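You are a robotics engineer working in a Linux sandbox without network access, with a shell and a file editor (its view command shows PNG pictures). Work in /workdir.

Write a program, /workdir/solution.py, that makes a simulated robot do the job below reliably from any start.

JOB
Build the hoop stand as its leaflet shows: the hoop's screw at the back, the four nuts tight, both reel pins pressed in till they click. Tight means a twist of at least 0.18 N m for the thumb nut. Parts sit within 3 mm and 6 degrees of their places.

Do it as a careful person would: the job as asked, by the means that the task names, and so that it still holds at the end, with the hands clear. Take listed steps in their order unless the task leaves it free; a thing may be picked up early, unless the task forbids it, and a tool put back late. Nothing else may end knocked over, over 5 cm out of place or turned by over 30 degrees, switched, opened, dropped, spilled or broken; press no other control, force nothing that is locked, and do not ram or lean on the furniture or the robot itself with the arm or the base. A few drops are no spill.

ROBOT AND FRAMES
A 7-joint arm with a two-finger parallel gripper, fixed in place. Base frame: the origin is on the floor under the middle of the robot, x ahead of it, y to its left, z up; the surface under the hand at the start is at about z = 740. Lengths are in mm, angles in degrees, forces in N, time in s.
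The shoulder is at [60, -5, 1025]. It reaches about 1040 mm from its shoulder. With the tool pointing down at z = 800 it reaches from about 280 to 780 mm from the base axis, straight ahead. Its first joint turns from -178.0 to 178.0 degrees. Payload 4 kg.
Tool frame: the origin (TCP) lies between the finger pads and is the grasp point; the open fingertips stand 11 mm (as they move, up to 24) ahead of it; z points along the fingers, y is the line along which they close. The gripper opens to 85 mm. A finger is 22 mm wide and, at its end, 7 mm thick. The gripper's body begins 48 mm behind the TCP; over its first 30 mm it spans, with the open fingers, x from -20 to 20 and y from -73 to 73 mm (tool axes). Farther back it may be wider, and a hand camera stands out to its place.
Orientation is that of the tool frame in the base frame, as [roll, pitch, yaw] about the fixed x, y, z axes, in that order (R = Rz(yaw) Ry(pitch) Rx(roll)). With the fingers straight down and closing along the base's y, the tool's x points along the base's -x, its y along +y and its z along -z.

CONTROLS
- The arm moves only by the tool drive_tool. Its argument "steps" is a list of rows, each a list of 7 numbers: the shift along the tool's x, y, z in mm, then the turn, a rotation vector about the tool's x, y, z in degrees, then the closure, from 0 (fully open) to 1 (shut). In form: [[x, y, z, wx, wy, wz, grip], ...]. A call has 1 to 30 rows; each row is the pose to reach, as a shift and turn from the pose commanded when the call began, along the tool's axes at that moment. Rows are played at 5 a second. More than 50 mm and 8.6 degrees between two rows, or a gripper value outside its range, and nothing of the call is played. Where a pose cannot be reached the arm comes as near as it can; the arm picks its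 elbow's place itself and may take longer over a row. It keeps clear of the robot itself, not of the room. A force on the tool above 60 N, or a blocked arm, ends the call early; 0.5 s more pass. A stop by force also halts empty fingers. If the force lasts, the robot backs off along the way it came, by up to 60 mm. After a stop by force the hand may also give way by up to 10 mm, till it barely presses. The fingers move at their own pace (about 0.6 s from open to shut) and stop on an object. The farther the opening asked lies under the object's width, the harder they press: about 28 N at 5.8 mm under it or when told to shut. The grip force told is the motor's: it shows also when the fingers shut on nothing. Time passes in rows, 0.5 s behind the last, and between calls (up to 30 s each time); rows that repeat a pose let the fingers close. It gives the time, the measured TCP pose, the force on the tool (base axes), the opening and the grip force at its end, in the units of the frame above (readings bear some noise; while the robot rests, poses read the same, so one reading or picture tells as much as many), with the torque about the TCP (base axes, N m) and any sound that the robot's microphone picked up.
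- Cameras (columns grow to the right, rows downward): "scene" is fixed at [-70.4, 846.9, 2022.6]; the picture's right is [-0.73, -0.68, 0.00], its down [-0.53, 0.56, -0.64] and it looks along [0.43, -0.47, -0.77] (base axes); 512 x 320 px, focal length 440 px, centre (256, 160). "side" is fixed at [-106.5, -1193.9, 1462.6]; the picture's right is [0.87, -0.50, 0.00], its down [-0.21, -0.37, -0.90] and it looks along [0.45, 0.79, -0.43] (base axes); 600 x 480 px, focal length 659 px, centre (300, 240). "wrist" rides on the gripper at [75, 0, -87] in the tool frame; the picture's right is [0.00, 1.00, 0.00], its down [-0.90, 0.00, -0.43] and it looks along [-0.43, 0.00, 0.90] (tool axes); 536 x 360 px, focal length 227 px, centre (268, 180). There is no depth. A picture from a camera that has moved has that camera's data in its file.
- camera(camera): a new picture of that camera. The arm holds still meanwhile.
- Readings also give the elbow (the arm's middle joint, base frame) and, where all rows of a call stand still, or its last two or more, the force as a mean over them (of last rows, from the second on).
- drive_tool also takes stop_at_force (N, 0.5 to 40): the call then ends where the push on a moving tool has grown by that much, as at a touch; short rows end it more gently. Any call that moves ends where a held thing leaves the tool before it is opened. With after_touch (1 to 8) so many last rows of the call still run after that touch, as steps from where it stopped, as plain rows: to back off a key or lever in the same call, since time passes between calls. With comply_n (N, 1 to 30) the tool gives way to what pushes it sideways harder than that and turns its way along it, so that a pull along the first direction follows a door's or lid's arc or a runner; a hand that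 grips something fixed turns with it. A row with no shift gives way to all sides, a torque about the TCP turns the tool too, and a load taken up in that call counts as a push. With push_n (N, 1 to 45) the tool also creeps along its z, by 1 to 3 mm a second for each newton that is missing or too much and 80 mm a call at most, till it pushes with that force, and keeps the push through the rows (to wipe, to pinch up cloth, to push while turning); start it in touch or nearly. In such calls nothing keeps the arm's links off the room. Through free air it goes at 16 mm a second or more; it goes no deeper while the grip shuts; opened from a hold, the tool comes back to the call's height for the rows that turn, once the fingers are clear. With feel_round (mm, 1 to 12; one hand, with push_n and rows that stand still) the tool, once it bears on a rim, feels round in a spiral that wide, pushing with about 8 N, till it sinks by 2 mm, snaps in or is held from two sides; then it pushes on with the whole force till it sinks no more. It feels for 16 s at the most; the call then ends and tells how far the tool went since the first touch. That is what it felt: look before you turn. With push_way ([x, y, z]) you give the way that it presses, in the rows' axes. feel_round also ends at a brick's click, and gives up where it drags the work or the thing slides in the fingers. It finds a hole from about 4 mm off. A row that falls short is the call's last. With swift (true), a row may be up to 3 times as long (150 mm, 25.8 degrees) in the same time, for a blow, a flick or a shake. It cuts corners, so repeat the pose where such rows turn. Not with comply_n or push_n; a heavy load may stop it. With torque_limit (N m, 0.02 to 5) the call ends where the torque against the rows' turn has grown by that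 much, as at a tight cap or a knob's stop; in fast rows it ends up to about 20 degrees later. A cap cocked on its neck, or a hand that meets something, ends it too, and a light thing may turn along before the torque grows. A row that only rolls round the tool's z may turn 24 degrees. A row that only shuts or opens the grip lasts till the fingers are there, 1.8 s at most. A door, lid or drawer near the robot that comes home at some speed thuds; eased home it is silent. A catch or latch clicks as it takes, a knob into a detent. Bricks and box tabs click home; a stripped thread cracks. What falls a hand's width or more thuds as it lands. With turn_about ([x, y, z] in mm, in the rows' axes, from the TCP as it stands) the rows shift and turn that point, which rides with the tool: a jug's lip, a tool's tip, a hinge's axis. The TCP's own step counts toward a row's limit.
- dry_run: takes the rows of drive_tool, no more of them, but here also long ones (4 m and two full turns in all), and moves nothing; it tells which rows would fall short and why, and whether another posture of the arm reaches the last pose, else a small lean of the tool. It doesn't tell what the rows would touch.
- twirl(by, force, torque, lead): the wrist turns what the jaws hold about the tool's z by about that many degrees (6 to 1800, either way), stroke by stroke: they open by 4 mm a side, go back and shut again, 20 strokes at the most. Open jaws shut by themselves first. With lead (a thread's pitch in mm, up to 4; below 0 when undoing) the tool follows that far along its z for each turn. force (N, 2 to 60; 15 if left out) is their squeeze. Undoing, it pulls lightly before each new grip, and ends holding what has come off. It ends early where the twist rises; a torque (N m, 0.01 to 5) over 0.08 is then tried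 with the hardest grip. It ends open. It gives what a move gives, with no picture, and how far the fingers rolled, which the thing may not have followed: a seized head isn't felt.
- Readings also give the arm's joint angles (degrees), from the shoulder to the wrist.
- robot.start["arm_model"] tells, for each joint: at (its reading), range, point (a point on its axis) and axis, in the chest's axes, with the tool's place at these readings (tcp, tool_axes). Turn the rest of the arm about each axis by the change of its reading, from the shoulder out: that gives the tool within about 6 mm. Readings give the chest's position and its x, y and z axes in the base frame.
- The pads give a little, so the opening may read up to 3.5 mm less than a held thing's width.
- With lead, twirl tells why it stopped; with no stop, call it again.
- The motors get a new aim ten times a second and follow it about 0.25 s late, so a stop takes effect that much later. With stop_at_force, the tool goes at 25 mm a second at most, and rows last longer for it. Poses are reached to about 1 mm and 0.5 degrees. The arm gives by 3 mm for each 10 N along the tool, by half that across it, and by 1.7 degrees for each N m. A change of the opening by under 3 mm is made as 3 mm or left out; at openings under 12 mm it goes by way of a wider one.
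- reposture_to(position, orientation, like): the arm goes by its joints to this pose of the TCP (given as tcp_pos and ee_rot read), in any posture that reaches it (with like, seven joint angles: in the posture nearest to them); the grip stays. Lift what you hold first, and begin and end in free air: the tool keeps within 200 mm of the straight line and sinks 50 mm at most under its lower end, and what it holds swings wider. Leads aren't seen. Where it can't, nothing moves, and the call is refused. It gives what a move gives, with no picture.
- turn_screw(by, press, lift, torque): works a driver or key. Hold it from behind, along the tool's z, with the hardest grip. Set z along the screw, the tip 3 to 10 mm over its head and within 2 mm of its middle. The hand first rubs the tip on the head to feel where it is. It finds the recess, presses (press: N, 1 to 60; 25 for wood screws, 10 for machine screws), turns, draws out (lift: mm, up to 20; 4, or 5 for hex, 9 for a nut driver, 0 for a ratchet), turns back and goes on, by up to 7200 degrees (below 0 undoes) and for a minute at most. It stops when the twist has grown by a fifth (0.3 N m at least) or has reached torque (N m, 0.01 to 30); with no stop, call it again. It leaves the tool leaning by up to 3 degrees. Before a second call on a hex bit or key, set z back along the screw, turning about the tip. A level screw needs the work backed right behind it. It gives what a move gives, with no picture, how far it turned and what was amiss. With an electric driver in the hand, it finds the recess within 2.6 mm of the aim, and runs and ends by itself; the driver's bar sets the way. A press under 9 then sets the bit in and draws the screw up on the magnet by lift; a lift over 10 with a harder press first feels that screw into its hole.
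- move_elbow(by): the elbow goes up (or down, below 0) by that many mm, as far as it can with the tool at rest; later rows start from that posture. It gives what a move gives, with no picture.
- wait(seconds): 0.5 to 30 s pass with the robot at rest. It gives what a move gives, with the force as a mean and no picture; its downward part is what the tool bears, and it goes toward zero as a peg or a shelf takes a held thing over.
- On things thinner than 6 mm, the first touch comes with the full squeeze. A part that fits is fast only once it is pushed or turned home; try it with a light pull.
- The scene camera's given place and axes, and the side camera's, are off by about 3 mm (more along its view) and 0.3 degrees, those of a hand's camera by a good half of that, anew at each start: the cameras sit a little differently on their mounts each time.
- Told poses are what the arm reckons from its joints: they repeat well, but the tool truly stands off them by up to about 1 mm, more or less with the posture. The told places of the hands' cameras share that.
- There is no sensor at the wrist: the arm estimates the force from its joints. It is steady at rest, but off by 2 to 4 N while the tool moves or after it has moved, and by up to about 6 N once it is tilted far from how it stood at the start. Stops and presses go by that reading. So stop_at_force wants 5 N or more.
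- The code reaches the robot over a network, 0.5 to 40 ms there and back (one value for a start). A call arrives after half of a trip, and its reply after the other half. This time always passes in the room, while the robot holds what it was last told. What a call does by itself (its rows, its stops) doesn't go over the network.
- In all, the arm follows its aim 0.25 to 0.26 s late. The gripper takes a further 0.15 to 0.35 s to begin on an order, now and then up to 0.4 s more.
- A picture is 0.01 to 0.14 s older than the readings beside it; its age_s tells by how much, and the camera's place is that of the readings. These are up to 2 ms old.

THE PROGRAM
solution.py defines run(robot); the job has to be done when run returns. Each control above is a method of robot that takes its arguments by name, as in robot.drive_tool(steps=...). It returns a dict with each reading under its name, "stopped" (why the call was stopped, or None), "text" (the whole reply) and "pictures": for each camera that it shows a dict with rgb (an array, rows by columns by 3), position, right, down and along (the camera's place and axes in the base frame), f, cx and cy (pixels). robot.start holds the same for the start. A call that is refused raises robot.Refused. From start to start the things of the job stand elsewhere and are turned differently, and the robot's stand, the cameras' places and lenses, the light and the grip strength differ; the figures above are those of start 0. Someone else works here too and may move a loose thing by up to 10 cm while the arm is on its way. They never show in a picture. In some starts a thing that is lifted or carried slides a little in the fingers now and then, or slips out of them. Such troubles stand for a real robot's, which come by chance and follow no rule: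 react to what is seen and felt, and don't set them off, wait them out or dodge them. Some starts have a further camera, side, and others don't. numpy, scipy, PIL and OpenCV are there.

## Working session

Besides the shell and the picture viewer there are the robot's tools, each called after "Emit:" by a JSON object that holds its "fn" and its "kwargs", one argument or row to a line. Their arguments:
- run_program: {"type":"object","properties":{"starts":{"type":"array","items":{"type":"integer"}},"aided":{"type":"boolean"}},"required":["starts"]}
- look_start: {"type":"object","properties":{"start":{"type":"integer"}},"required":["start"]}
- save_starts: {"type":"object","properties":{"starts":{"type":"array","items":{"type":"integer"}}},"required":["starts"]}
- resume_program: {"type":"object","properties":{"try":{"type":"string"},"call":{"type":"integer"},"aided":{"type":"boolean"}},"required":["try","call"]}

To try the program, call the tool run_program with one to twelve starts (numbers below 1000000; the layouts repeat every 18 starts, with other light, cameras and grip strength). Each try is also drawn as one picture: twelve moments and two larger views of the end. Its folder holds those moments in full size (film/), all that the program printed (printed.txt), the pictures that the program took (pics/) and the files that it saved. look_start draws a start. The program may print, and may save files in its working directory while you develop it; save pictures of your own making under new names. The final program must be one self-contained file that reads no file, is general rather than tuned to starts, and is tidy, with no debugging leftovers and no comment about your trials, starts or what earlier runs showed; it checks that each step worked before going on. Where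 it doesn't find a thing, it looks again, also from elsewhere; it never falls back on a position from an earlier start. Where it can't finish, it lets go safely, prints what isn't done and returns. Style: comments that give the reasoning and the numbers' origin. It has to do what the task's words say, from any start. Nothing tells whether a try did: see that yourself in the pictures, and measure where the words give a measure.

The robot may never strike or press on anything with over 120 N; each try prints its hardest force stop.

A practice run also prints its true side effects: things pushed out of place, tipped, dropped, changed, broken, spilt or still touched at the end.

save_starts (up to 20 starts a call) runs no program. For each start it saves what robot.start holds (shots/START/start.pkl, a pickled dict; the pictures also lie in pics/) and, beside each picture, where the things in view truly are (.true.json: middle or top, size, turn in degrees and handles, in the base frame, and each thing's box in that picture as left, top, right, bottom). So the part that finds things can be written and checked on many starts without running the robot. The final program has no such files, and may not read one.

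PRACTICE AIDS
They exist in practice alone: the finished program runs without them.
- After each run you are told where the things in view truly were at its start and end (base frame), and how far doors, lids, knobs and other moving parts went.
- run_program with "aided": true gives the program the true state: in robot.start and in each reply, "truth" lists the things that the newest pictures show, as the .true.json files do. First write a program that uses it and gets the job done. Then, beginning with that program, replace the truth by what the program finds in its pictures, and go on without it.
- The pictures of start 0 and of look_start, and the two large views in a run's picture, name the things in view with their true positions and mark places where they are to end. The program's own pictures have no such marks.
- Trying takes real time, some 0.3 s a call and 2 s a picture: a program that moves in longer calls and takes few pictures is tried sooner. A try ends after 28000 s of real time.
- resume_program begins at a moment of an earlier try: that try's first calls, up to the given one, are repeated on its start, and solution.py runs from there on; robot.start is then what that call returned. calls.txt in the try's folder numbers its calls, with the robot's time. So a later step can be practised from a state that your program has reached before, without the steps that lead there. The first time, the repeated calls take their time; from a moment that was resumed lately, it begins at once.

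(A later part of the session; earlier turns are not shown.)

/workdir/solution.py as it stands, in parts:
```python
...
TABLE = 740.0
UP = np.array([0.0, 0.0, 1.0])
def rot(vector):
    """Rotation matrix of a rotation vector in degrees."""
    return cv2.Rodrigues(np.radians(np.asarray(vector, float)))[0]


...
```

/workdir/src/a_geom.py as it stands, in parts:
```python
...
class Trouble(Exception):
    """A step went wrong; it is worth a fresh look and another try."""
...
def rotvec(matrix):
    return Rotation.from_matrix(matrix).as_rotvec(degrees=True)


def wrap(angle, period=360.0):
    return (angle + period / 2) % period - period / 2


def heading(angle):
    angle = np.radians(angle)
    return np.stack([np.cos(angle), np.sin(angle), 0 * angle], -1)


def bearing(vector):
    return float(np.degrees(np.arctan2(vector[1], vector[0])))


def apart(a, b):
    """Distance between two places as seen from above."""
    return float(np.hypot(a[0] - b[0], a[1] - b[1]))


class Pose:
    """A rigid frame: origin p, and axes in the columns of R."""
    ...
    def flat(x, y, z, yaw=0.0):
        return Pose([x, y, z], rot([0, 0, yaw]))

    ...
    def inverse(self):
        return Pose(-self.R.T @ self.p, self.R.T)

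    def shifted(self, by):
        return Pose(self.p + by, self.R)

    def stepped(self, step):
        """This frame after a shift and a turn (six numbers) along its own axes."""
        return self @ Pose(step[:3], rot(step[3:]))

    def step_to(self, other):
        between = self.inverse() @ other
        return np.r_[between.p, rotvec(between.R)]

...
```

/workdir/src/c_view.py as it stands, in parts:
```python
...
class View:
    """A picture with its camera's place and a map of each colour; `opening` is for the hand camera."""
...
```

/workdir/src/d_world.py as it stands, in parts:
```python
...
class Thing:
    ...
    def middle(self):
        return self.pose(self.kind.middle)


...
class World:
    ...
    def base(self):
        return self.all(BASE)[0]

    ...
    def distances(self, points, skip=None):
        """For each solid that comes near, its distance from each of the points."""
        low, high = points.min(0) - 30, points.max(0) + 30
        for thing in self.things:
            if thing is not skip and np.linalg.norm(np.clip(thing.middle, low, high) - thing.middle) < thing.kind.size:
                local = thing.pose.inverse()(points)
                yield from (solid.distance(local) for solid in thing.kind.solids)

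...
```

```bash
cd /workdir && cut -c1-330 runs/015_start4/log.txt | grep -v "fine" | head -30; echo; tail -8 runs/016_start4/log.txt | cut -c1-400; grep -n "twirl" runs/01[567]*/calls.txt | cut -c1-220 | head -20; ls old runs/016_start4
```

```text
n0a t 226.8 p [351.7, 85.2, 766.8] r [179.9, 0.0, 16.3] F [-0.4, -1.1, 2.2] M [0.1, -0.08, -0.18] w 42.4 0.0   
n0b t 229.7 p [351.5, 85.1, 907.1] r [-180.0, 0.0, 16.2] F [0.0, -1.0, -0.8] M [-0.09, -0.01, -0.15] w 25.2 32.6   
      [('mb nut', [352.0, 85.0, 887.0], -97.0, 0), ('mb nut', [366.0, -37.0, 747.0], -13.0, 0)]
n0c t 232.8 p [446.9, 55.3, 893.8] r [-180.0, 0.1, 0.1] F [1.6, -0.9, 0.7] M [0.11, 0.07, 0.18] w 25.2 33.1   
      [('mb nut', [447.0, 55.0, 874.0], -113.0, 0), ('mb nut', [366.0, -37.0, 747.0], -13.0, 0)]
n0d t 234.7 p [446.4, 55.7, 883.5] r [-180.0, 0.1, 0.1] F [0.6, 0.2, 1.4] M [0.02, -0.13, 0.0] w 25.2 32.6 stopped in row 6: the force on the tool changed by as much as was asked; the commanded pose now lies on the row's line, as far along as the tool got  ['stopped in row 6']
      [('mb nut', [446.0, 55.0, 864.0], -112.0, 0), ('mb nut', [366.0, -37.0, 747.0], -13.0, 0)]
['chest axes: [[1.0, 0.0, 0.0], [0.0, 1.0, 0.0], [0.0, 0.0, 1.0]]', 'fingers rolled: 930.0', 'strokes: 6'] [  53.    36.8   67.9  113.4  -41.2   58.1 -175.6]
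n0e0 t 298.6 p [446.3, 55.2, 880.2] r [179.6, 0.3, 149.7] F [1.4, -0.1, 0.7] M [0.04, 0.02, 0.13] w 37.6 0.1  ['mean force: [1.35, -0.1, 0.51]', 'fingers rolled: 930.0', 'strokes: 6'] ['mean force', 'fingers rolled', 'strokes']
      [('d base', [508.0, -43.0, 801.0], -89.0, 0), ('mb nut', [446.0, 55.0, 861.0], 43.0, 0), ('mb nut', [366.0, -37.0, 747.0], -13.0, 0)]
['chest axes: [[1.0, 0.0, 0.0], [0.0, 1.0, 0.0], [0.0, 0.0, 1.0]]', 'fingers rolled: 720.0', 'strokes: 5'] [  53.8   37.7   68.7  113.5  -41.7   58.2 -175.7]
n0e1 t 357.6 p [445.8, 55.9, 877.5] r [-179.9, 0.5, 149.5] F [0.8, 0.5, 0.7] M [-0.15, -0.09, 0.2] w 37.6 0.1  ['mean force: [0.66, 0.42, 0.53]', 'fingers rolled: 720.0', 'strokes: 5'] ['mean force', 'fingers rolled', 'strokes']
      [('d base', [508.0, -43.0, 801.0], -89.0, 0), ('mb nut', [446.0, 56.0, 859.0], 44.0, 0), ('mb nut', [366.0, -37.0, 747.0], -13.0, 0)]
['chest axes: [[1.0, 0.0, 0.0], [0.0, 1.0, 0.0], [0.0, 0.0, 1.0]]', 'fingers rolled: 900.0', 'strokes: 6'] [  54.7   39.1   70.   113.4  -42.5   58.8 -175.7]
n0e2 t 429.8 p [446.2, 55.8, 875.3] r [-179.2, 0.7, 149.0] F [0.0, 0.1, -0.6] M [0.07, 0.11, 0.2] w 37.6 0.1  ['mean force: [-0.11, -0.13, -0.8]', 'fingers rolled: 900.0', 'strokes: 6'] ['mean force', 'fingers rolled', 'strokes']
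      [('d base', [508.0, -43.0, 801.0], -89.0, 0), ('mb nut', [446.0, 56.0, 857.0], -136.0, 0), ('mb nut', [366.0, -37.0, 747.0], -13.0, 0)]
['fingers rolled: 214.0', 'strokes: 4', 'stopped: the twist at the wrist rose to the torque asked for'] [ 32.2  25.6  31.5 113.  -17.   45.8 -70.9]
n0e3 t 467.9 p [445.3, 56.6, 874.3] r [-179.9, -1.0, -79.6] F [1.9, -1.3, 1.0] M [0.04, 0.2, -0.13] w 37.6 0.1 the twist at the wrist rose to the torque asked for ['mean force: [1.9, -1.18, 0.97]', 'fingers rolled: 214.0', 'strokes: 4', 'stopped: the twist at the wrist rose to the torque asked for'] ['mean force', 'fingers rolle
      [('d base', [507.0, -43.0, 801.0], -89.0, 0), ('mb nut', [446.0, 56.0, 856.0], 29.0, 0), ('mb nut', [366.0, -37.0, 747.0], -13.0, 0)]
n1a t 481.3 p [368.0, -37.2, 768.8] r [179.8, -0.7, -6.9] F [14.5, -2.2, 57.6] M [-0.79, -3.7, 0.05] w 42.4 0.1   
n1b t 484.3 p [366.2, -39.2, 879.6] r [-179.4, 9.2, -6.8] F [-0.6, 1.3, -0.7] M [-0.02, -0.09, 0.08] w 25.2 32.8   
      [('mb nut', [446.0, 56.0, 856.0], 29.0, 0), ('mb nut', [360.0, -38.0, 859.0], -13.0, 10), ('mb nut', [301.0, -99.0, 747.0], 154.0, 0), ('mb nut', [315.0, -173.0, 747.0], -26.0, 0)]
n1c t 491.4 p [450.3, -64.6, 893.2] r [-180.0, 0.2, -0.3] F [-0.8, 0.5, -0.8] M [-0.16, -0.15, 0.03] w 25.2 32.9   
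      [('mb nut', [446.0, 56.0, 856.0], 29.0, 0), ('mb nut', [448.0, -65.0, 872.0], -6.0, 1)]
n1d t 492.9 p [450.1, -64.5, 888.7] r [-180.0, 0.2, -0.3] F [0.0, -0.3, 1.8] M [-0.04, -0.09, -0.1] w 25.2 32.8 stopped in row 5: the force on the tool changed by as much as was asked; the commanded pose now lies on the row's line, as far along as the tool got  ['stopped in row 5']
      [('mb nut', [446.0, 56.0, 856.0], 29.0, 0), ('mb nut', [447.0, -65.0, 867.0], -6.0, 1)]
['chest axes: [[1.0, 0.0, 0.0], [0.0, 1.0, 0.0], [0.0, 0.0, 1.0]]', 'fingers rolled: 950.0', 'strokes: 6'] [  40.1   40.9   77.4  111.4  -44.    65.4 -175.3]
n1e0 t 564.0 p [447.4, -62.6, 896.9] r [-179.6, 0.5, 129.6] F [-0.1, -0.5, 0.7] M [-0.05, -0.07, 0.09] w 38.0 0.1  ['mean force: [-0.15, -0.51, 0.82]', 'fingers rolled: 950.0', 'strokes: 6'] ['mean force', 'fingers rolled', 'strokes']
      [('d base', [507.0, -43.0, 801.0], -89.0, 0), ('mb nut', [446.0, 56.0, 856.0], 30.0, 0), ('mb nut', [447.0, -64.0, 866.0], 114.0, 4)]
['fingers rolled: 0.0', 'strokes: 0', 'stopped: the jaws are shut, and hold nothing'] [  40.1   40.8   77.5  111.3  -43.9   65.5 -175.4]

      [('p ring', [507.0, -4.0, 846.0], -89.0, 0), ('mb nut', [446.0, 55.0, 859.0], 88.0, 0), ('mb nut', [568.0, -62.0, 859.0], 95.0, 0), ('mb nut', [614.0, 6.0, 753.0], 105.0, 90)]
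   fine 5 [-0.1 -0.2  0. ]
   fine 1 [0.08 0.21 0.2 ]
n3d t 644.8 p [449.4, -64.7, 886.7] r [-180.0, 0.0, -84.4] F [0.6, -0.6, 1.8] M [0.19, 0.08, 0.12] w 0.0 26.5 stopped in row 6: the force on the tool changed by as much as was asked; the commanded pose now lies on the row's line, as far along as the tool got  ['stopped in row 6']
      [('mb nut', [446.0, 55.0, 859.0], 88.0, 0), ('mb nut', [568.0, -62.0, 859.0], 95.0, 0)]
['fingers rolled: 0.0', 'strokes: 0', 'stopped: the jaws are shut, and hold nothing'] [ -8.4  23.1   1.6 110.1  -0.9  46.7 -73.8]
n3e1900 t 646.9 p [449.5, -64.7, 886.6] r [-180.0, 0.0, -84.4] F [0.7, -0.7, 0.9] M [0.22, 0.05, 0.1] w 0.0 26.4 the jaws are shut, and hold nothing ['mean force: [0.75, -0.67, 0.97]', 'fingers rolled: 0.0', 'strokes: 0', 'stopped: the jaws are shut, and hold nothing'] ['mean force', 'fingers rolled', 'strokes']
      [('p ring', [507.0, -4.0, 846.0], -89.0, 0), ('mb nut', [446.0, 55.0, 858.0], 88.0, 0), ('mb nut', [568.0, -62.0, 859.0], 95.0, 0)]
runs/015_start4/calls.txt:219:219 298.6 s twirl
runs/015_start4/calls.txt:221:221 357.6 s twirl
runs/015_start4/calls.txt:223:223 429.8 s twirl
runs/015_start4/calls.txt:225:225 467.9 s twirl
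runs/015_start4/calls.txt:255:255 564.0 s twirl
runs/015_start4/calls.txt:257:257 566.6 s twirl
runs/016_start4/calls.txt:216:216 301.8 s twirl
runs/016_start4/calls.txt:218:218 360.9 s twirl
runs/016_start4/calls.txt:220:220 391.7 s twirl
runs/016_start4/calls.txt:235:235 484.6 s twirl
runs/016_start4/calls.txt:237:237 543.7 s twirl
runs/016_start4/calls.txt:239:239 575.4 s twirl
runs/016_start4/calls.txt:260:260 625.0 s twirl
runs/016_start4/calls.txt:278:278 646.9 s twirl
runs/017_start4/calls.txt:216:216 301.8 s twirl
runs/017_start4/calls.txt:218:218 360.9 s twirl
runs/017_start4/calls.txt:220:220 391.7 s twirl
runs/017_start4/calls.txt:235:235 484.6 s twirl
runs/017_start4/calls.txt:237:237 543.7 s twirl
runs/017_start4/calls.txt:239:239 575.4 s twirl
old:
col.py
col2.py
dev_v1.py
e1.py
e10.py
e11.py
e12.py
e13.py
e14.py
e15.py
e2.py
e3.py
e4.py
e5.py
e6.py
e7.py
e8.py
e9.py
explore_lib.py
fm.npy
src_v1
src_v2
t1.py
t2.py
t3.py
t4.py
t5.py
t6.py
t7.py

runs/016_start4:
calls.txt
film
film.png
log.txt
n0d.pkl
n0d.png
n0e0.pkl
n0e0.png
n0e1030.pkl
n0e1030.png
n0e310.pkl
n0e310.png
n1d.pkl
n1d.png
n1e0.pkl
n1e0.png
n1e1050.pkl
n1e1050.png
n1e330.pkl
n1e330.png
n2d.pkl
n2d.png
n2e1770.pkl
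n2e1770.png
n3d.pkl
n3d.png
n3e1900.pkl
n3e1900.png
pics
printed.txt
solution.py
```

```bash
cd /workdir && sed -n '/^n1e0/,$p' runs/016_start4/log.txt | cut -c1-330 | head -14; sed -n '/^def run/,$p' runs/016_start4/solution.py; cat runs/016_start4/printed.txt | tail -5
```

```text
n1e0 t 575.4 p [568.3, -61.5, 885.5] r [-179.7, 0.5, 177.8] F [-1.1, 0.4, -0.4] M [-0.02, -0.13, 0.06] w 38.0 0.0  ['mean force: [-1.17, 0.34, -0.43]', 'fingers rolled: 330.0', 'strokes: 3'] ['mean force', 'fingers rolled', 'strokes']
      [('p ring', [507.0, -3.0, 846.0], -89.0, 0), ('mb nut', [569.0, -62.0, 859.0], 95.0, 0)]
   fine 7 [0.8 0.  0.8]
   fine 1 [ 0.01 -0.27  0.2 ]
n2d t 603.0 p [567.3, 57.7, 889.7] r [180.0, 0.0, -68.7] F [0.4, -0.1, 2.0] M [-0.15, 0.1, -0.05] w 25.2 32.7 stopped in row 5: the force on the tool changed by as much as was asked; the commanded pose now lies on the row's line, as far along as the tool got  ['stopped in row 5']
      [('mb nut', [446.0, 56.0, 859.0], 88.0, 0), ('mb nut', [569.0, -62.0, 859.0], 95.0, 0), ('mb nut', [567.0, 58.0, 870.0], 108.0, 1)]
['fingers rolled: 130.0', 'strokes: 2', 'stopped: the grip shut on nothing'] [  8.5  35.9   3.9  86.7  -3.   57.7 -22.4]
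n2e1770 t 625.0 p [567.3, 56.8, 886.9] r [-179.9, 0.3, -18.8] F [1.5, -1.0, 0.3] M [0.0, 0.09, -0.12] w 0.0 26.8 the grip shut on nothing ['mean force: [1.44, -1.03, 0.5]', 'heard: thud', 'fingers rolled: 130.0', 'strokes: 2', 'stopped: the grip shut on nothing'] ['mean force', 'heard', 'fingers rolled', 'strokes']
      [('p ring', [507.0, -4.0, 846.0], -89.0, 0), ('mb nut', [446.0, 55.0, 859.0], 88.0, 0), ('mb nut', [568.0, -62.0, 859.0], 95.0, 0), ('mb nut', [614.0, 6.0, 753.0], 105.0, 90)]
   fine 5 [-0.1 -0.2  0. ]
   fine 1 [0.08 0.21 0.2 ]
n3d t 644.8 p [449.4, -64.7, 886.7] r [-180.0, 0.0, -84.4] F [0.6, -0.6, 1.8] M [0.19, 0.08, 0.12] w 0.0 26.5 stopped in row 6: the force on the tool changed by as much as was asked; the commanded pose now lies on the row's line, as far along as the tool got  ['stopped in row 6']
      [('mb nut', [446.0, 55.0, 859.0], 88.0, 0), ('mb nut', [568.0, -62.0, 859.0], 95.0, 0)]
['fingers rolled: 0.0', 'strokes: 0', 'stopped: the jaws are shut, and hold nothing'] [ -8.4  23.1   1.6 110.1  -0.9  46.7 -73.8]
def run(robot):
    a=A(robot)
    for k,((x,y),rod,dy) in enumerate(zip(((352,85),(366,-37),(301,-99),(315,-173)),(RODS[1],RODS[2],RODS[0],RODS[3]),(0,80,0,0))):
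        az=a.k.azimuth([x,y]); G=tool([x,y,766.5],az+dy)
        a.post(G.shifted([0,0,150])); a.jaws(42); a.go(G); a.fine(G); a.jaws(0); a.dz(140)
        R=B([*rod,0]); T=tool([R[0],R[1],889.5+4],a.k.azimuth(R)-75); a.post(T.shifted([0,0,10])); a.wait(); a.fine(T)
        a.dz(-14,step=2,stop_at_force=5); a.pic(f'n{k}d',truth='nut')
        left=1900
        while left>20:
            a.take(robot.twirl(by=min(left,900),lead=1,torque=.1)); left-=a.o['fingers rolled']; a.say(a.o['text'].split('\n')[-3:],a.q); a.pic(f'n{k}e{int(left)}',truth='nut,clamp')
            if a.o['stopped']: break
        a.g=.5
        if k<3: a.dz(40)
```

```bash
cd /workdir && cat > src/e_arm.py <<'E'


# ---------------------------------------------------------------- the arm

CAMERA = np.array([75.0, 0.0, -87.0])  # the hand camera's place in the tool frame
WRIST = 310.0                          # from the TCP back to the wrist's pitch joint


def tool(place, yaw, tilt=0.0):
    """The tool pointing down with its camera side toward yaw, the fingers leaning that way by tilt."""
    side = heading(yaw)
    return Pose(place, np.column_stack([side, np.cross(-UP, side), -UP]) @ rot([0, tilt, 0]))


def viewpoint(eye, yaw, tilt):
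    """The tool's pose that brings the hand camera to `eye`."""
    return tool(eye, yaw, tilt) @ Pose(-CAMERA)


class Chain:
    """The arm's joints, for telling what it can reach with its elbow straight up."""

    def __init__(self, start):
        model, chest = start["arm_model"], np.array(start["chest position"])
        self.at, self.range = np.array(model["at"]), np.array(model["range"])
        self.points = np.array(model["point"]) + chest
        self.axes = np.array([axis / np.linalg.norm(axis) for axis in model["axis"]])
        self.tool = Pose(model["tcp"] + chest, Rotation.from_matrix(np.array(model["tool_axes"]).T).as_matrix())
        self.foot = self.points[0] * [1, 1, 0]

    def polar(self, pose, near=0.0):
        """Azimuth, radius, height, lean (two numbers) and roll; the roll is about the last joint's angle."""
        azimuth = bearing(pose.p - self.foot)
        R = rot(-azimuth * UP) @ pose.R
        axis = np.cross(-UP, R[:, 2])
        lean = axis / (np.linalg.norm(axis) + 1e-9) * (180 - pose.lean)
        roll = near + wrap(bearing((rot(-lean) @ R)[:, 0]) - near)
        return np.array([azimuth, apart(pose.p, self.foot), pose.p[2], lean[0], lean[1], roll])

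    def pose(self, polar):
        azimuth, radius, height, lean_x, lean_y, roll = polar
        return (Pose(self.foot + heading(azimuth) * radius + height * UP, rot(azimuth * UP) @ rot([lean_x, lean_y, 0]))
                @ tool(np.zeros(3), roll))

    def between(self, corners):
        """Poses along a line through polar corners, at most 20 mm and 4 degrees apart."""
        poses = [self.pose(corners[0])]
        for start, end in zip(corners, corners[1:]):
            turn, out, up, lean_x, lean_y, roll = np.abs(end - start)
            length = np.linalg.norm([np.radians(turn) * max(start[1], end[1]), out, up])
            count = int(np.ceil(max(length / 20, (turn + roll + np.hypot(lean_x, lean_y)) / 4)))
            poses += [self.pose(start + (end - start) * k / count) for k in range(1, count + 1)]
        return poses

    def forward(self, angles):
        link, points, axes = Pose(np.zeros(3)), [], []
        for point, axis, turn in zip(self.points, self.axes, angles - self.at):
            points.append(link(point))
            axes.append(link.R @ axis)
            R = rot(axis * turn)
            link = link @ Pose(point - R @ point, R)
        return link @ self.tool, np.array(points), np.array(axes)

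    def solve(self, pose):
        """Joint angles for this pose with the third joint near 0 and the elbow not quite straight, or None."""
        wrist = pose([0, 0, -WRIST])
        if not 215 < apart(wrist, self.foot) < 735:
            return None
        azimuth = bearing(wrist - self.foot)
        angles = np.array([azimuth, 40, 0, 80, 0, 60, wrap(bearing(pose.R[:, 1]) + 90 - azimuth)])
        low, high = self.range[:, 0] + 3, self.range[:, 1] - 3
        low[3] = 14
        for _ in range(40):
            now, points, axes = self.forward(angles)
            error = np.r_[(pose.p - now.p) / 300, np.radians(rotvec(pose.R @ now.R.T))]
            slopes = np.vstack([np.cross(axes, now.p - points).T / 300, axes.T, 0.03 * np.eye(7)[2]])
            wanted = np.r_[error, -0.03 * np.radians(angles[2])]
            step = np.degrees(np.linalg.solve(slopes.T @ slopes + 1e-4 * np.eye(7), slopes.T @ wanted))
            moved = np.clip(angles + step * min(1, 20 / (np.abs(step).max() + 1e-9)), low, high) - angles
            angles += moved
            if np.abs(moved).max() < 0.05:
                break
        return angles if np.linalg.norm(error) < 0.004 else None

    def reaches(self, pose, rise=0.0):
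        """Whether the arm reaches this pose and the one `rise` above it, with room to spare in the last joint."""
        solutions = (self.solve(pose.shifted(z * UP)) for z in {0.0, rise})
        return all(angles is not None and abs(angles[6]) < 160 for angles in solutions)


class Arm:
    """The robot's controls in terms of base-frame poses. `span` is the width of what the jaws hold."""

    def __init__(self, robot):
        self.robot, self.chain = robot, Chain(robot.start)
        self.closure, self.span, self.sounds = 0.0, None, ""
        self.read(robot.start)

    def read(self, reply):
        self.pose = Pose(reply["tcp_pos"], Rotation.from_euler("xyz", reply["ee_rot"], degrees=True).as_matrix())
        self.joints, self.width = np.array(reply["joint angles"]), reply["grip_width"]
        self.stopped = reply.get("stopped") or ""
        self.sounds += str(reply.get("heard") or "")

    def call(self, control, **arguments):
        try:
            reply = getattr(self.robot, control)(**arguments)
        except self.robot.Refused as refusal:
            raise Trouble(f"{control} was refused: {refusal}")
        self.read(reply)
        trace(control, arguments, reply)  #DEV
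        if self.span and self.width < self.span - 3:
            raise Trouble("the part slipped out of the fingers")
        return reply

    def view(self):
        """A picture of the hand camera; the pause is longer than a picture's age."""
        self.call("wait", seconds=0.5)
        picture = self.robot.camera(camera="wrist")["pictures"]["wrist"]
        PICTURES[0] += 1; CALLS[0] += 1  #DEV
        return View(picture, self.width, holding=bool(self.span))

    def drive(self, poses, **options):
        """Plays these poses as rows, 20 to a call so that no call turns by half a turn. False if stopped."""
        for first in range(0, len(poses), 20):
            rows = [[*self.pose.step_to(pose).tolist(), self.closure] for pose in poses[first:first + 20]]
            self.call("drive_tool", steps=rows, **options)
            if self.stopped:
                return False
        return True

    def line(self, goal, stride=40.0, **options):
        whole = self.pose.step_to(goal)
        count = int(np.ceil(max(np.linalg.norm(whole[:3]) / stride, np.linalg.norm(whole[3:]) / 7.5, 1)))
        return self.drive([self.pose.stepped(whole * k / count) for k in range(1, count + 1)], **options)

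    def lift(self, by):
        return self.line(self.pose.shifted(by * UP))

    def settle(self, goal, tolerance=0.3):
        """Nudges the tool to the goal. The joints stick and then overshoot, so small errors are taken by 0.6."""
        for _ in range(8):
            distance, angle = self.pose.gap(goal)
            if apart(self.pose.p, goal.p) < tolerance and distance < 1 and angle < 0.6:
                break
            self.line(self.pose.stepped(self.pose.step_to(goal) * (0.6 if distance < 1.5 and angle < 1.5 else 1.0)))

    def sink(self, goal, force, stride=4.0):
        """Goes down to the goal until the push has grown by `force`. Returns how far above the goal it ended."""
        self.line(goal, stride, stop_at_force=force)
        return self.pose.p[2] - goal.p[2]

    def press(self, goal, force, stride=4.0):
        """Like sink, but aims deeper by what the arm gives (0.3 mm a newton), so that the force is reached."""
        depth = 2 + 0.35 * force
        return self.sink(goal.shifted(-depth * UP), force, stride) - depth

    def jaws(self, opening):
        if opening:
            self.span = None
        self.closure = float(np.clip(1 - opening / 85, 0, 1))
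        self.call("drive_tool", steps=[[0.0] * 6 + [self.closure]])
E
cat > src/f_plan.py <<'E'


# ---------------------------------------------------------------- planning

def tip_ahead(opening):
    """How far the fingertips stand ahead of the TCP: they swing on 57 mm links, 11 when open, 25 when shut."""
    return np.sqrt(57.15 ** 2 - (opening / 2 - 5) ** 2) - 32.1


def box_points(spacing, *sides):
    axes = [np.linspace(low, high, int(np.ceil((high - low) / spacing)) + 1) for low, high in sides]
    grid = np.stack(np.meshgrid(*axes), -1).reshape(-1, 3)
    return grid[((grid == grid.min(0)) | (grid == grid.max(0))).any(1)]


@functools.lru_cache(None)
def hand_points(opening):
    """Points on the hand in the tool frame: fingertip, finger, knuckle; palm, body and camera (6 mm oversize)."""
    tip, pad = tip_ahead(opening), opening / 2
    finger = np.vstack([box_points(5.5, (-11, 11), (pad, pad + 7), (tip - 8, tip)),
                        box_points(7, (-11, 11), (pad, pad + 14), (tip - 45, tip - 8)),
                        box_points(10, (-20, 20), (max(pad, 10), pad + 32), (-48, tip - 45))])
    return np.vstack([finger, finger * [1, -1, 1],
                      box_points(10, (-20, 20), (-55, 55), (-78, -48)),
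                      box_points(16, (-61, 51), (-51, 51), (-300, -72)),
                      box_points(14, (39, 106), (-51, 51), (-126, -74))])


def crowding(world, pose, opening, skip=None):
    """The cost of bringing the hand straight down to this pose: 0 in free air, infinite if it would touch.

    Heights are known better than places, so what lies just under the fingertips costs little.
    """
    points = pose(hand_points(round(opening)))
    if points[:, 2].min() < TABLE + 1:
        return np.inf
    cost = 0.0
    for distance in world.distances(np.vstack([points + z * UP for z in (0, 5, 35)]), skip):
        if distance.min() < 1.2:
            return np.inf
        cost += 4 * np.exp(-distance[len(points):].min() / 2.5)
    return cost


def cheapest(options, price):
    """The (cost, result) of the best option. Options are (least cost, item); price(item) gives (more cost, result)."""
    best = (np.inf, None)
    for least, item in sorted(options, key=lambda option: option[0]):
        if least > best[0] - 0.3:
            break
        more, result = price(item)
        if least + more < best[0]:
            best = (least + more, result)
    return best


class Seat:
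    """A part's place in the base's frame, `depth` under the height at which it may first touch.

    Within `slack` of its place the part is past every edge on which it could catch.
    """

    def __init__(self, kind, at, z, depth, slack, force=6.0):
        self.kind, self.pose, self.depth, self.slack, self.force = kind, Pose([*at, z]), depth, slack, force
        self.part = None


class Grip:
    """The pads' middles (10 behind the tips) on a part's `spot`, raised till no finger corner is under `floor`."""

    def __init__(self, part, spot, yaw, tilt, width, floor):
        point, lean = part(spot), np.radians(abs(tilt))
        rise = max(floor - (point[2] - 10 * np.cos(lean) - 11 * np.sin(lean)), 0)
        self.pose = tool(point + rise * UP, yaw, tilt) @ Pose([0, 0, 10 - tip_ahead(width)])
        self.width, self.tilt, self.opening = width, tilt, None
        self.hold = self.pose.inverse() @ part
        self.slant = 180 - self.hold.lean  # the tool's lean when the part stands upright


# Grips on a lying pin as (place along it, width, turn from its foot, tilt). With the fingers leaning
# toward the foot it can go straight into its hole; the others serve to lay it down elsewhere.
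PIN_GRIPS = ([(place, 6, 0, tilt) for place in (38, 45) for tilt in (55, 50, 62)]
             + [(place, width, turn, 0) for place, width in ((36, 6), (48, 6), (60, 6), (69, 6), (15, 18), (8, 18))
                for turn in (0, 180)] + [(35, 70, turn, 0) for turn in (90, -90)])
TILTS = (0, 10, -10, 20, -20, 25, 32, 40, 50, 60)


def grips(kind, pose):
    """Every way to grip a part that stands or lies like this."""
    width, height, floor = kind.grip
    if pose.lean < 45:
        spots = [(0 * UP, yaw) for yaw in range(0, 360, 15)]
        if kind.wall:
            spots = [(kind.wall[0] * heading(way), pose.yaw + way + side) for way in kind.wall[1] for side in (90, -90)]
        return [Grip(pose, spot + height * UP, yaw, tilt, width, pose.p[2] + floor) for spot, yaw in spots for tilt in TILTS]
    ground = pose.p[2] - kind.lying.p[2]
    ways = [pose] + [pose @ Pose(kind.height * UP, rot([180, 0, 0]))] * kind.reversible
    choices = PIN_GRIPS if kind is PIN else [(height, width, 0, 60), (height, width, 0, 50), (kind.height / 2, width, 0, 0)]
    return [Grip(way, place * UP, bearing(-way.R[:, 2]) + turn, tilt, span, ground + 1.5)
            for way in ways for place, span, turn, tilt in choices]


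class Planner:
    """Chooses grips, turns, resting places and routes that the arm reaches and that leave room round the hand."""

    def __init__(self, arm, world):
        self.arm, self.chain, self.world = arm, arm.chain, world

    def strain(self, pose):
        """A small cost that keeps the last joint near its middle."""
        return 0.003 * abs(self.chain.polar(pose)[5])

    def price(self, pose, opening, rise, skip=None):
        cost = crowding(self.world, pose, opening, skip) if self.chain.reaches(pose, rise) else np.inf
        return cost

    def seating(self, thing, grip, seat):
        """Cost and pose, in the base's frame, of the best turn in which to bring the part to its seat."""
        def price(place):
            pose = self.world.base.pose @ place @ grip.hold.inverse()
            return self.price(pose, grip.width + 10, seat.depth + 50, thing), place

        places = [seat.pose @ Pose.flat(0, 0, 0, turn) for turn in range(0, 360, thing.kind.period or 15)]
        return cheapest([(self.strain(self.world.base.pose @ place @ grip.hold.inverse()), place) for place in places], price)

    def grip(self, thing, seat=None, steady=False):
        """The best grip, or None. One that won't do for the seat costs 2.5 for each further grip it calls for.

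        With steady, grips with the hand turned as it is now are preferred.
        """
        def detour(grip):
            if seat is None or grip.slant <= thing.kind.tilt:
                return 0.0
            return 2.5 if grip.slant < 65 or thing.kind is PIN else 5.0

        def price(grip):
            if not self.chain.reaches(grip.pose, 120):
                return np.inf, None
            cost, grip.opening = min((crowding(self.world, grip.pose, opening), opening)
                                     for opening in (min(grip.width + 20, 85), grip.width + 13, grip.width + 8))
            if seat and cost < np.inf and not detour(grip):
                cost += min(self.seating(thing, grip, seat)[0], 2.5)
            return cost, grip

        options = [(0.012 * abs(grip.tilt) + self.strain(grip.pose) + detour(grip)
                    + (0.7 if steady and self.arm.pose.gap(grip.pose)[1] > 7 else 0.0), grip)
                   for grip in grips(thing.kind, thing.pose) if seat or grip.slant < 3]
        return cheapest(options, price)[1]

    def resting_place(self, thing, grip):
        """A pose on free table for the held part, from which it can be gripped better."""
        world, kind = self.world, thing.kind
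        upright = grip.slant < 65 and kind is not PIN
        rest = Pose(TABLE * UP) if upright else kind.lying.shifted(TABLE * UP)
        if not upright and (grip.pose @ grip.hold).lean < 45:
            return None
        inland = cv2.distanceTransform(world.table, cv2.DIST_L2, 3)[::8, ::8] * STEP
        rows, columns = np.nonzero(inland > kind.size + 40)
        spots = np.c_[world.corner + 8 * STEP * np.c_[columns, rows], 0 * rows]
        room = np.min(list(world.distances(spots + (TABLE + 5) * UP, thing)), 0) - kind.size
        options = []
        for spot, free in zip(spots, room):
            azimuth, radius = bearing(spot - self.chain.foot), apart(spot, self.chain.foot)
            if free > 12 and 330 < radius < 680:
                cost = 3 * np.exp(-free / 25) + apart(spot, thing.pose.p) / 400 + abs(radius - 550) / 200
                options.append((cost, (spot, azimuth)))

        def price(option):
            spot, azimuth = option
            poses = [Pose.flat(*spot, azimuth + turn) @ rest for turn in (range(0, 360, 30) if upright else (0, 30, -30, 60, -60))]
            return cheapest([(self.strain(pose @ grip.hold.inverse()), pose) for pose in poses], price_turn)

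        def price_turn(pose):
            cost = self.price(pose @ grip.hold.inverse(), grip.width + 12, 120, thing)
            if not upright:
                follow = grips(kind, pose)[0]
                cost += self.price(follow.pose, follow.width + 13, 120, thing)
            return cost, pose

        return cheapest(sorted(options, key=lambda option: option[0])[:60], price)[1]

    def route(self, goal, held=None, hold=None):
        """The middle part of the way to the goal: round the arm's foot, as low as leaves 18 mm over everything.

        Where the leaflet is in the way, the hand is drawn in toward the robot first.
        """
        chain, angles = self.chain, self.chain.solve(goal)
        if angles is None:
            raise Trouble("a pose is out of reach")
        start, end = chain.polar(self.arm.pose, self.arm.joints[6]), chain.polar(goal, angles[6])
        points = hand_points(round(self.arm.width))[::2]
        if held:
            points = np.vstack([points, hold(held.kind.points)])
        levels = np.arange(min(start[2], end[2]), 1150, 20)
        for level, limit in sorted(itertools.product(levels, (1000, 600, 480, 380)), key=lambda way: way[0] - way[1] / 4):
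            corners = [np.r_[state[0], min(state[1], radius), max(state[2], level), state[3:]]
                       for state, radius in ((start, np.inf), (start, limit), (end, limit), (end, np.inf))]
            poses = chain.between(corners)
            swept = np.vstack([pose(points) for pose in poses])
            if (swept[:, 2].min() > TABLE + 18
                    and all(distance.min() > 18 for distance in self.world.distances(swept[swept[:, 2] < TABLE + 300], held))
                    and all(chain.solve(chain.pose(np.r_[corner[:5], 0])) is not None
                            for corner in corners if not np.array_equal(corner, start))):
                return poses
        raise Trouble("there is no free way to a pose")
E
```

```text
(no output)
```

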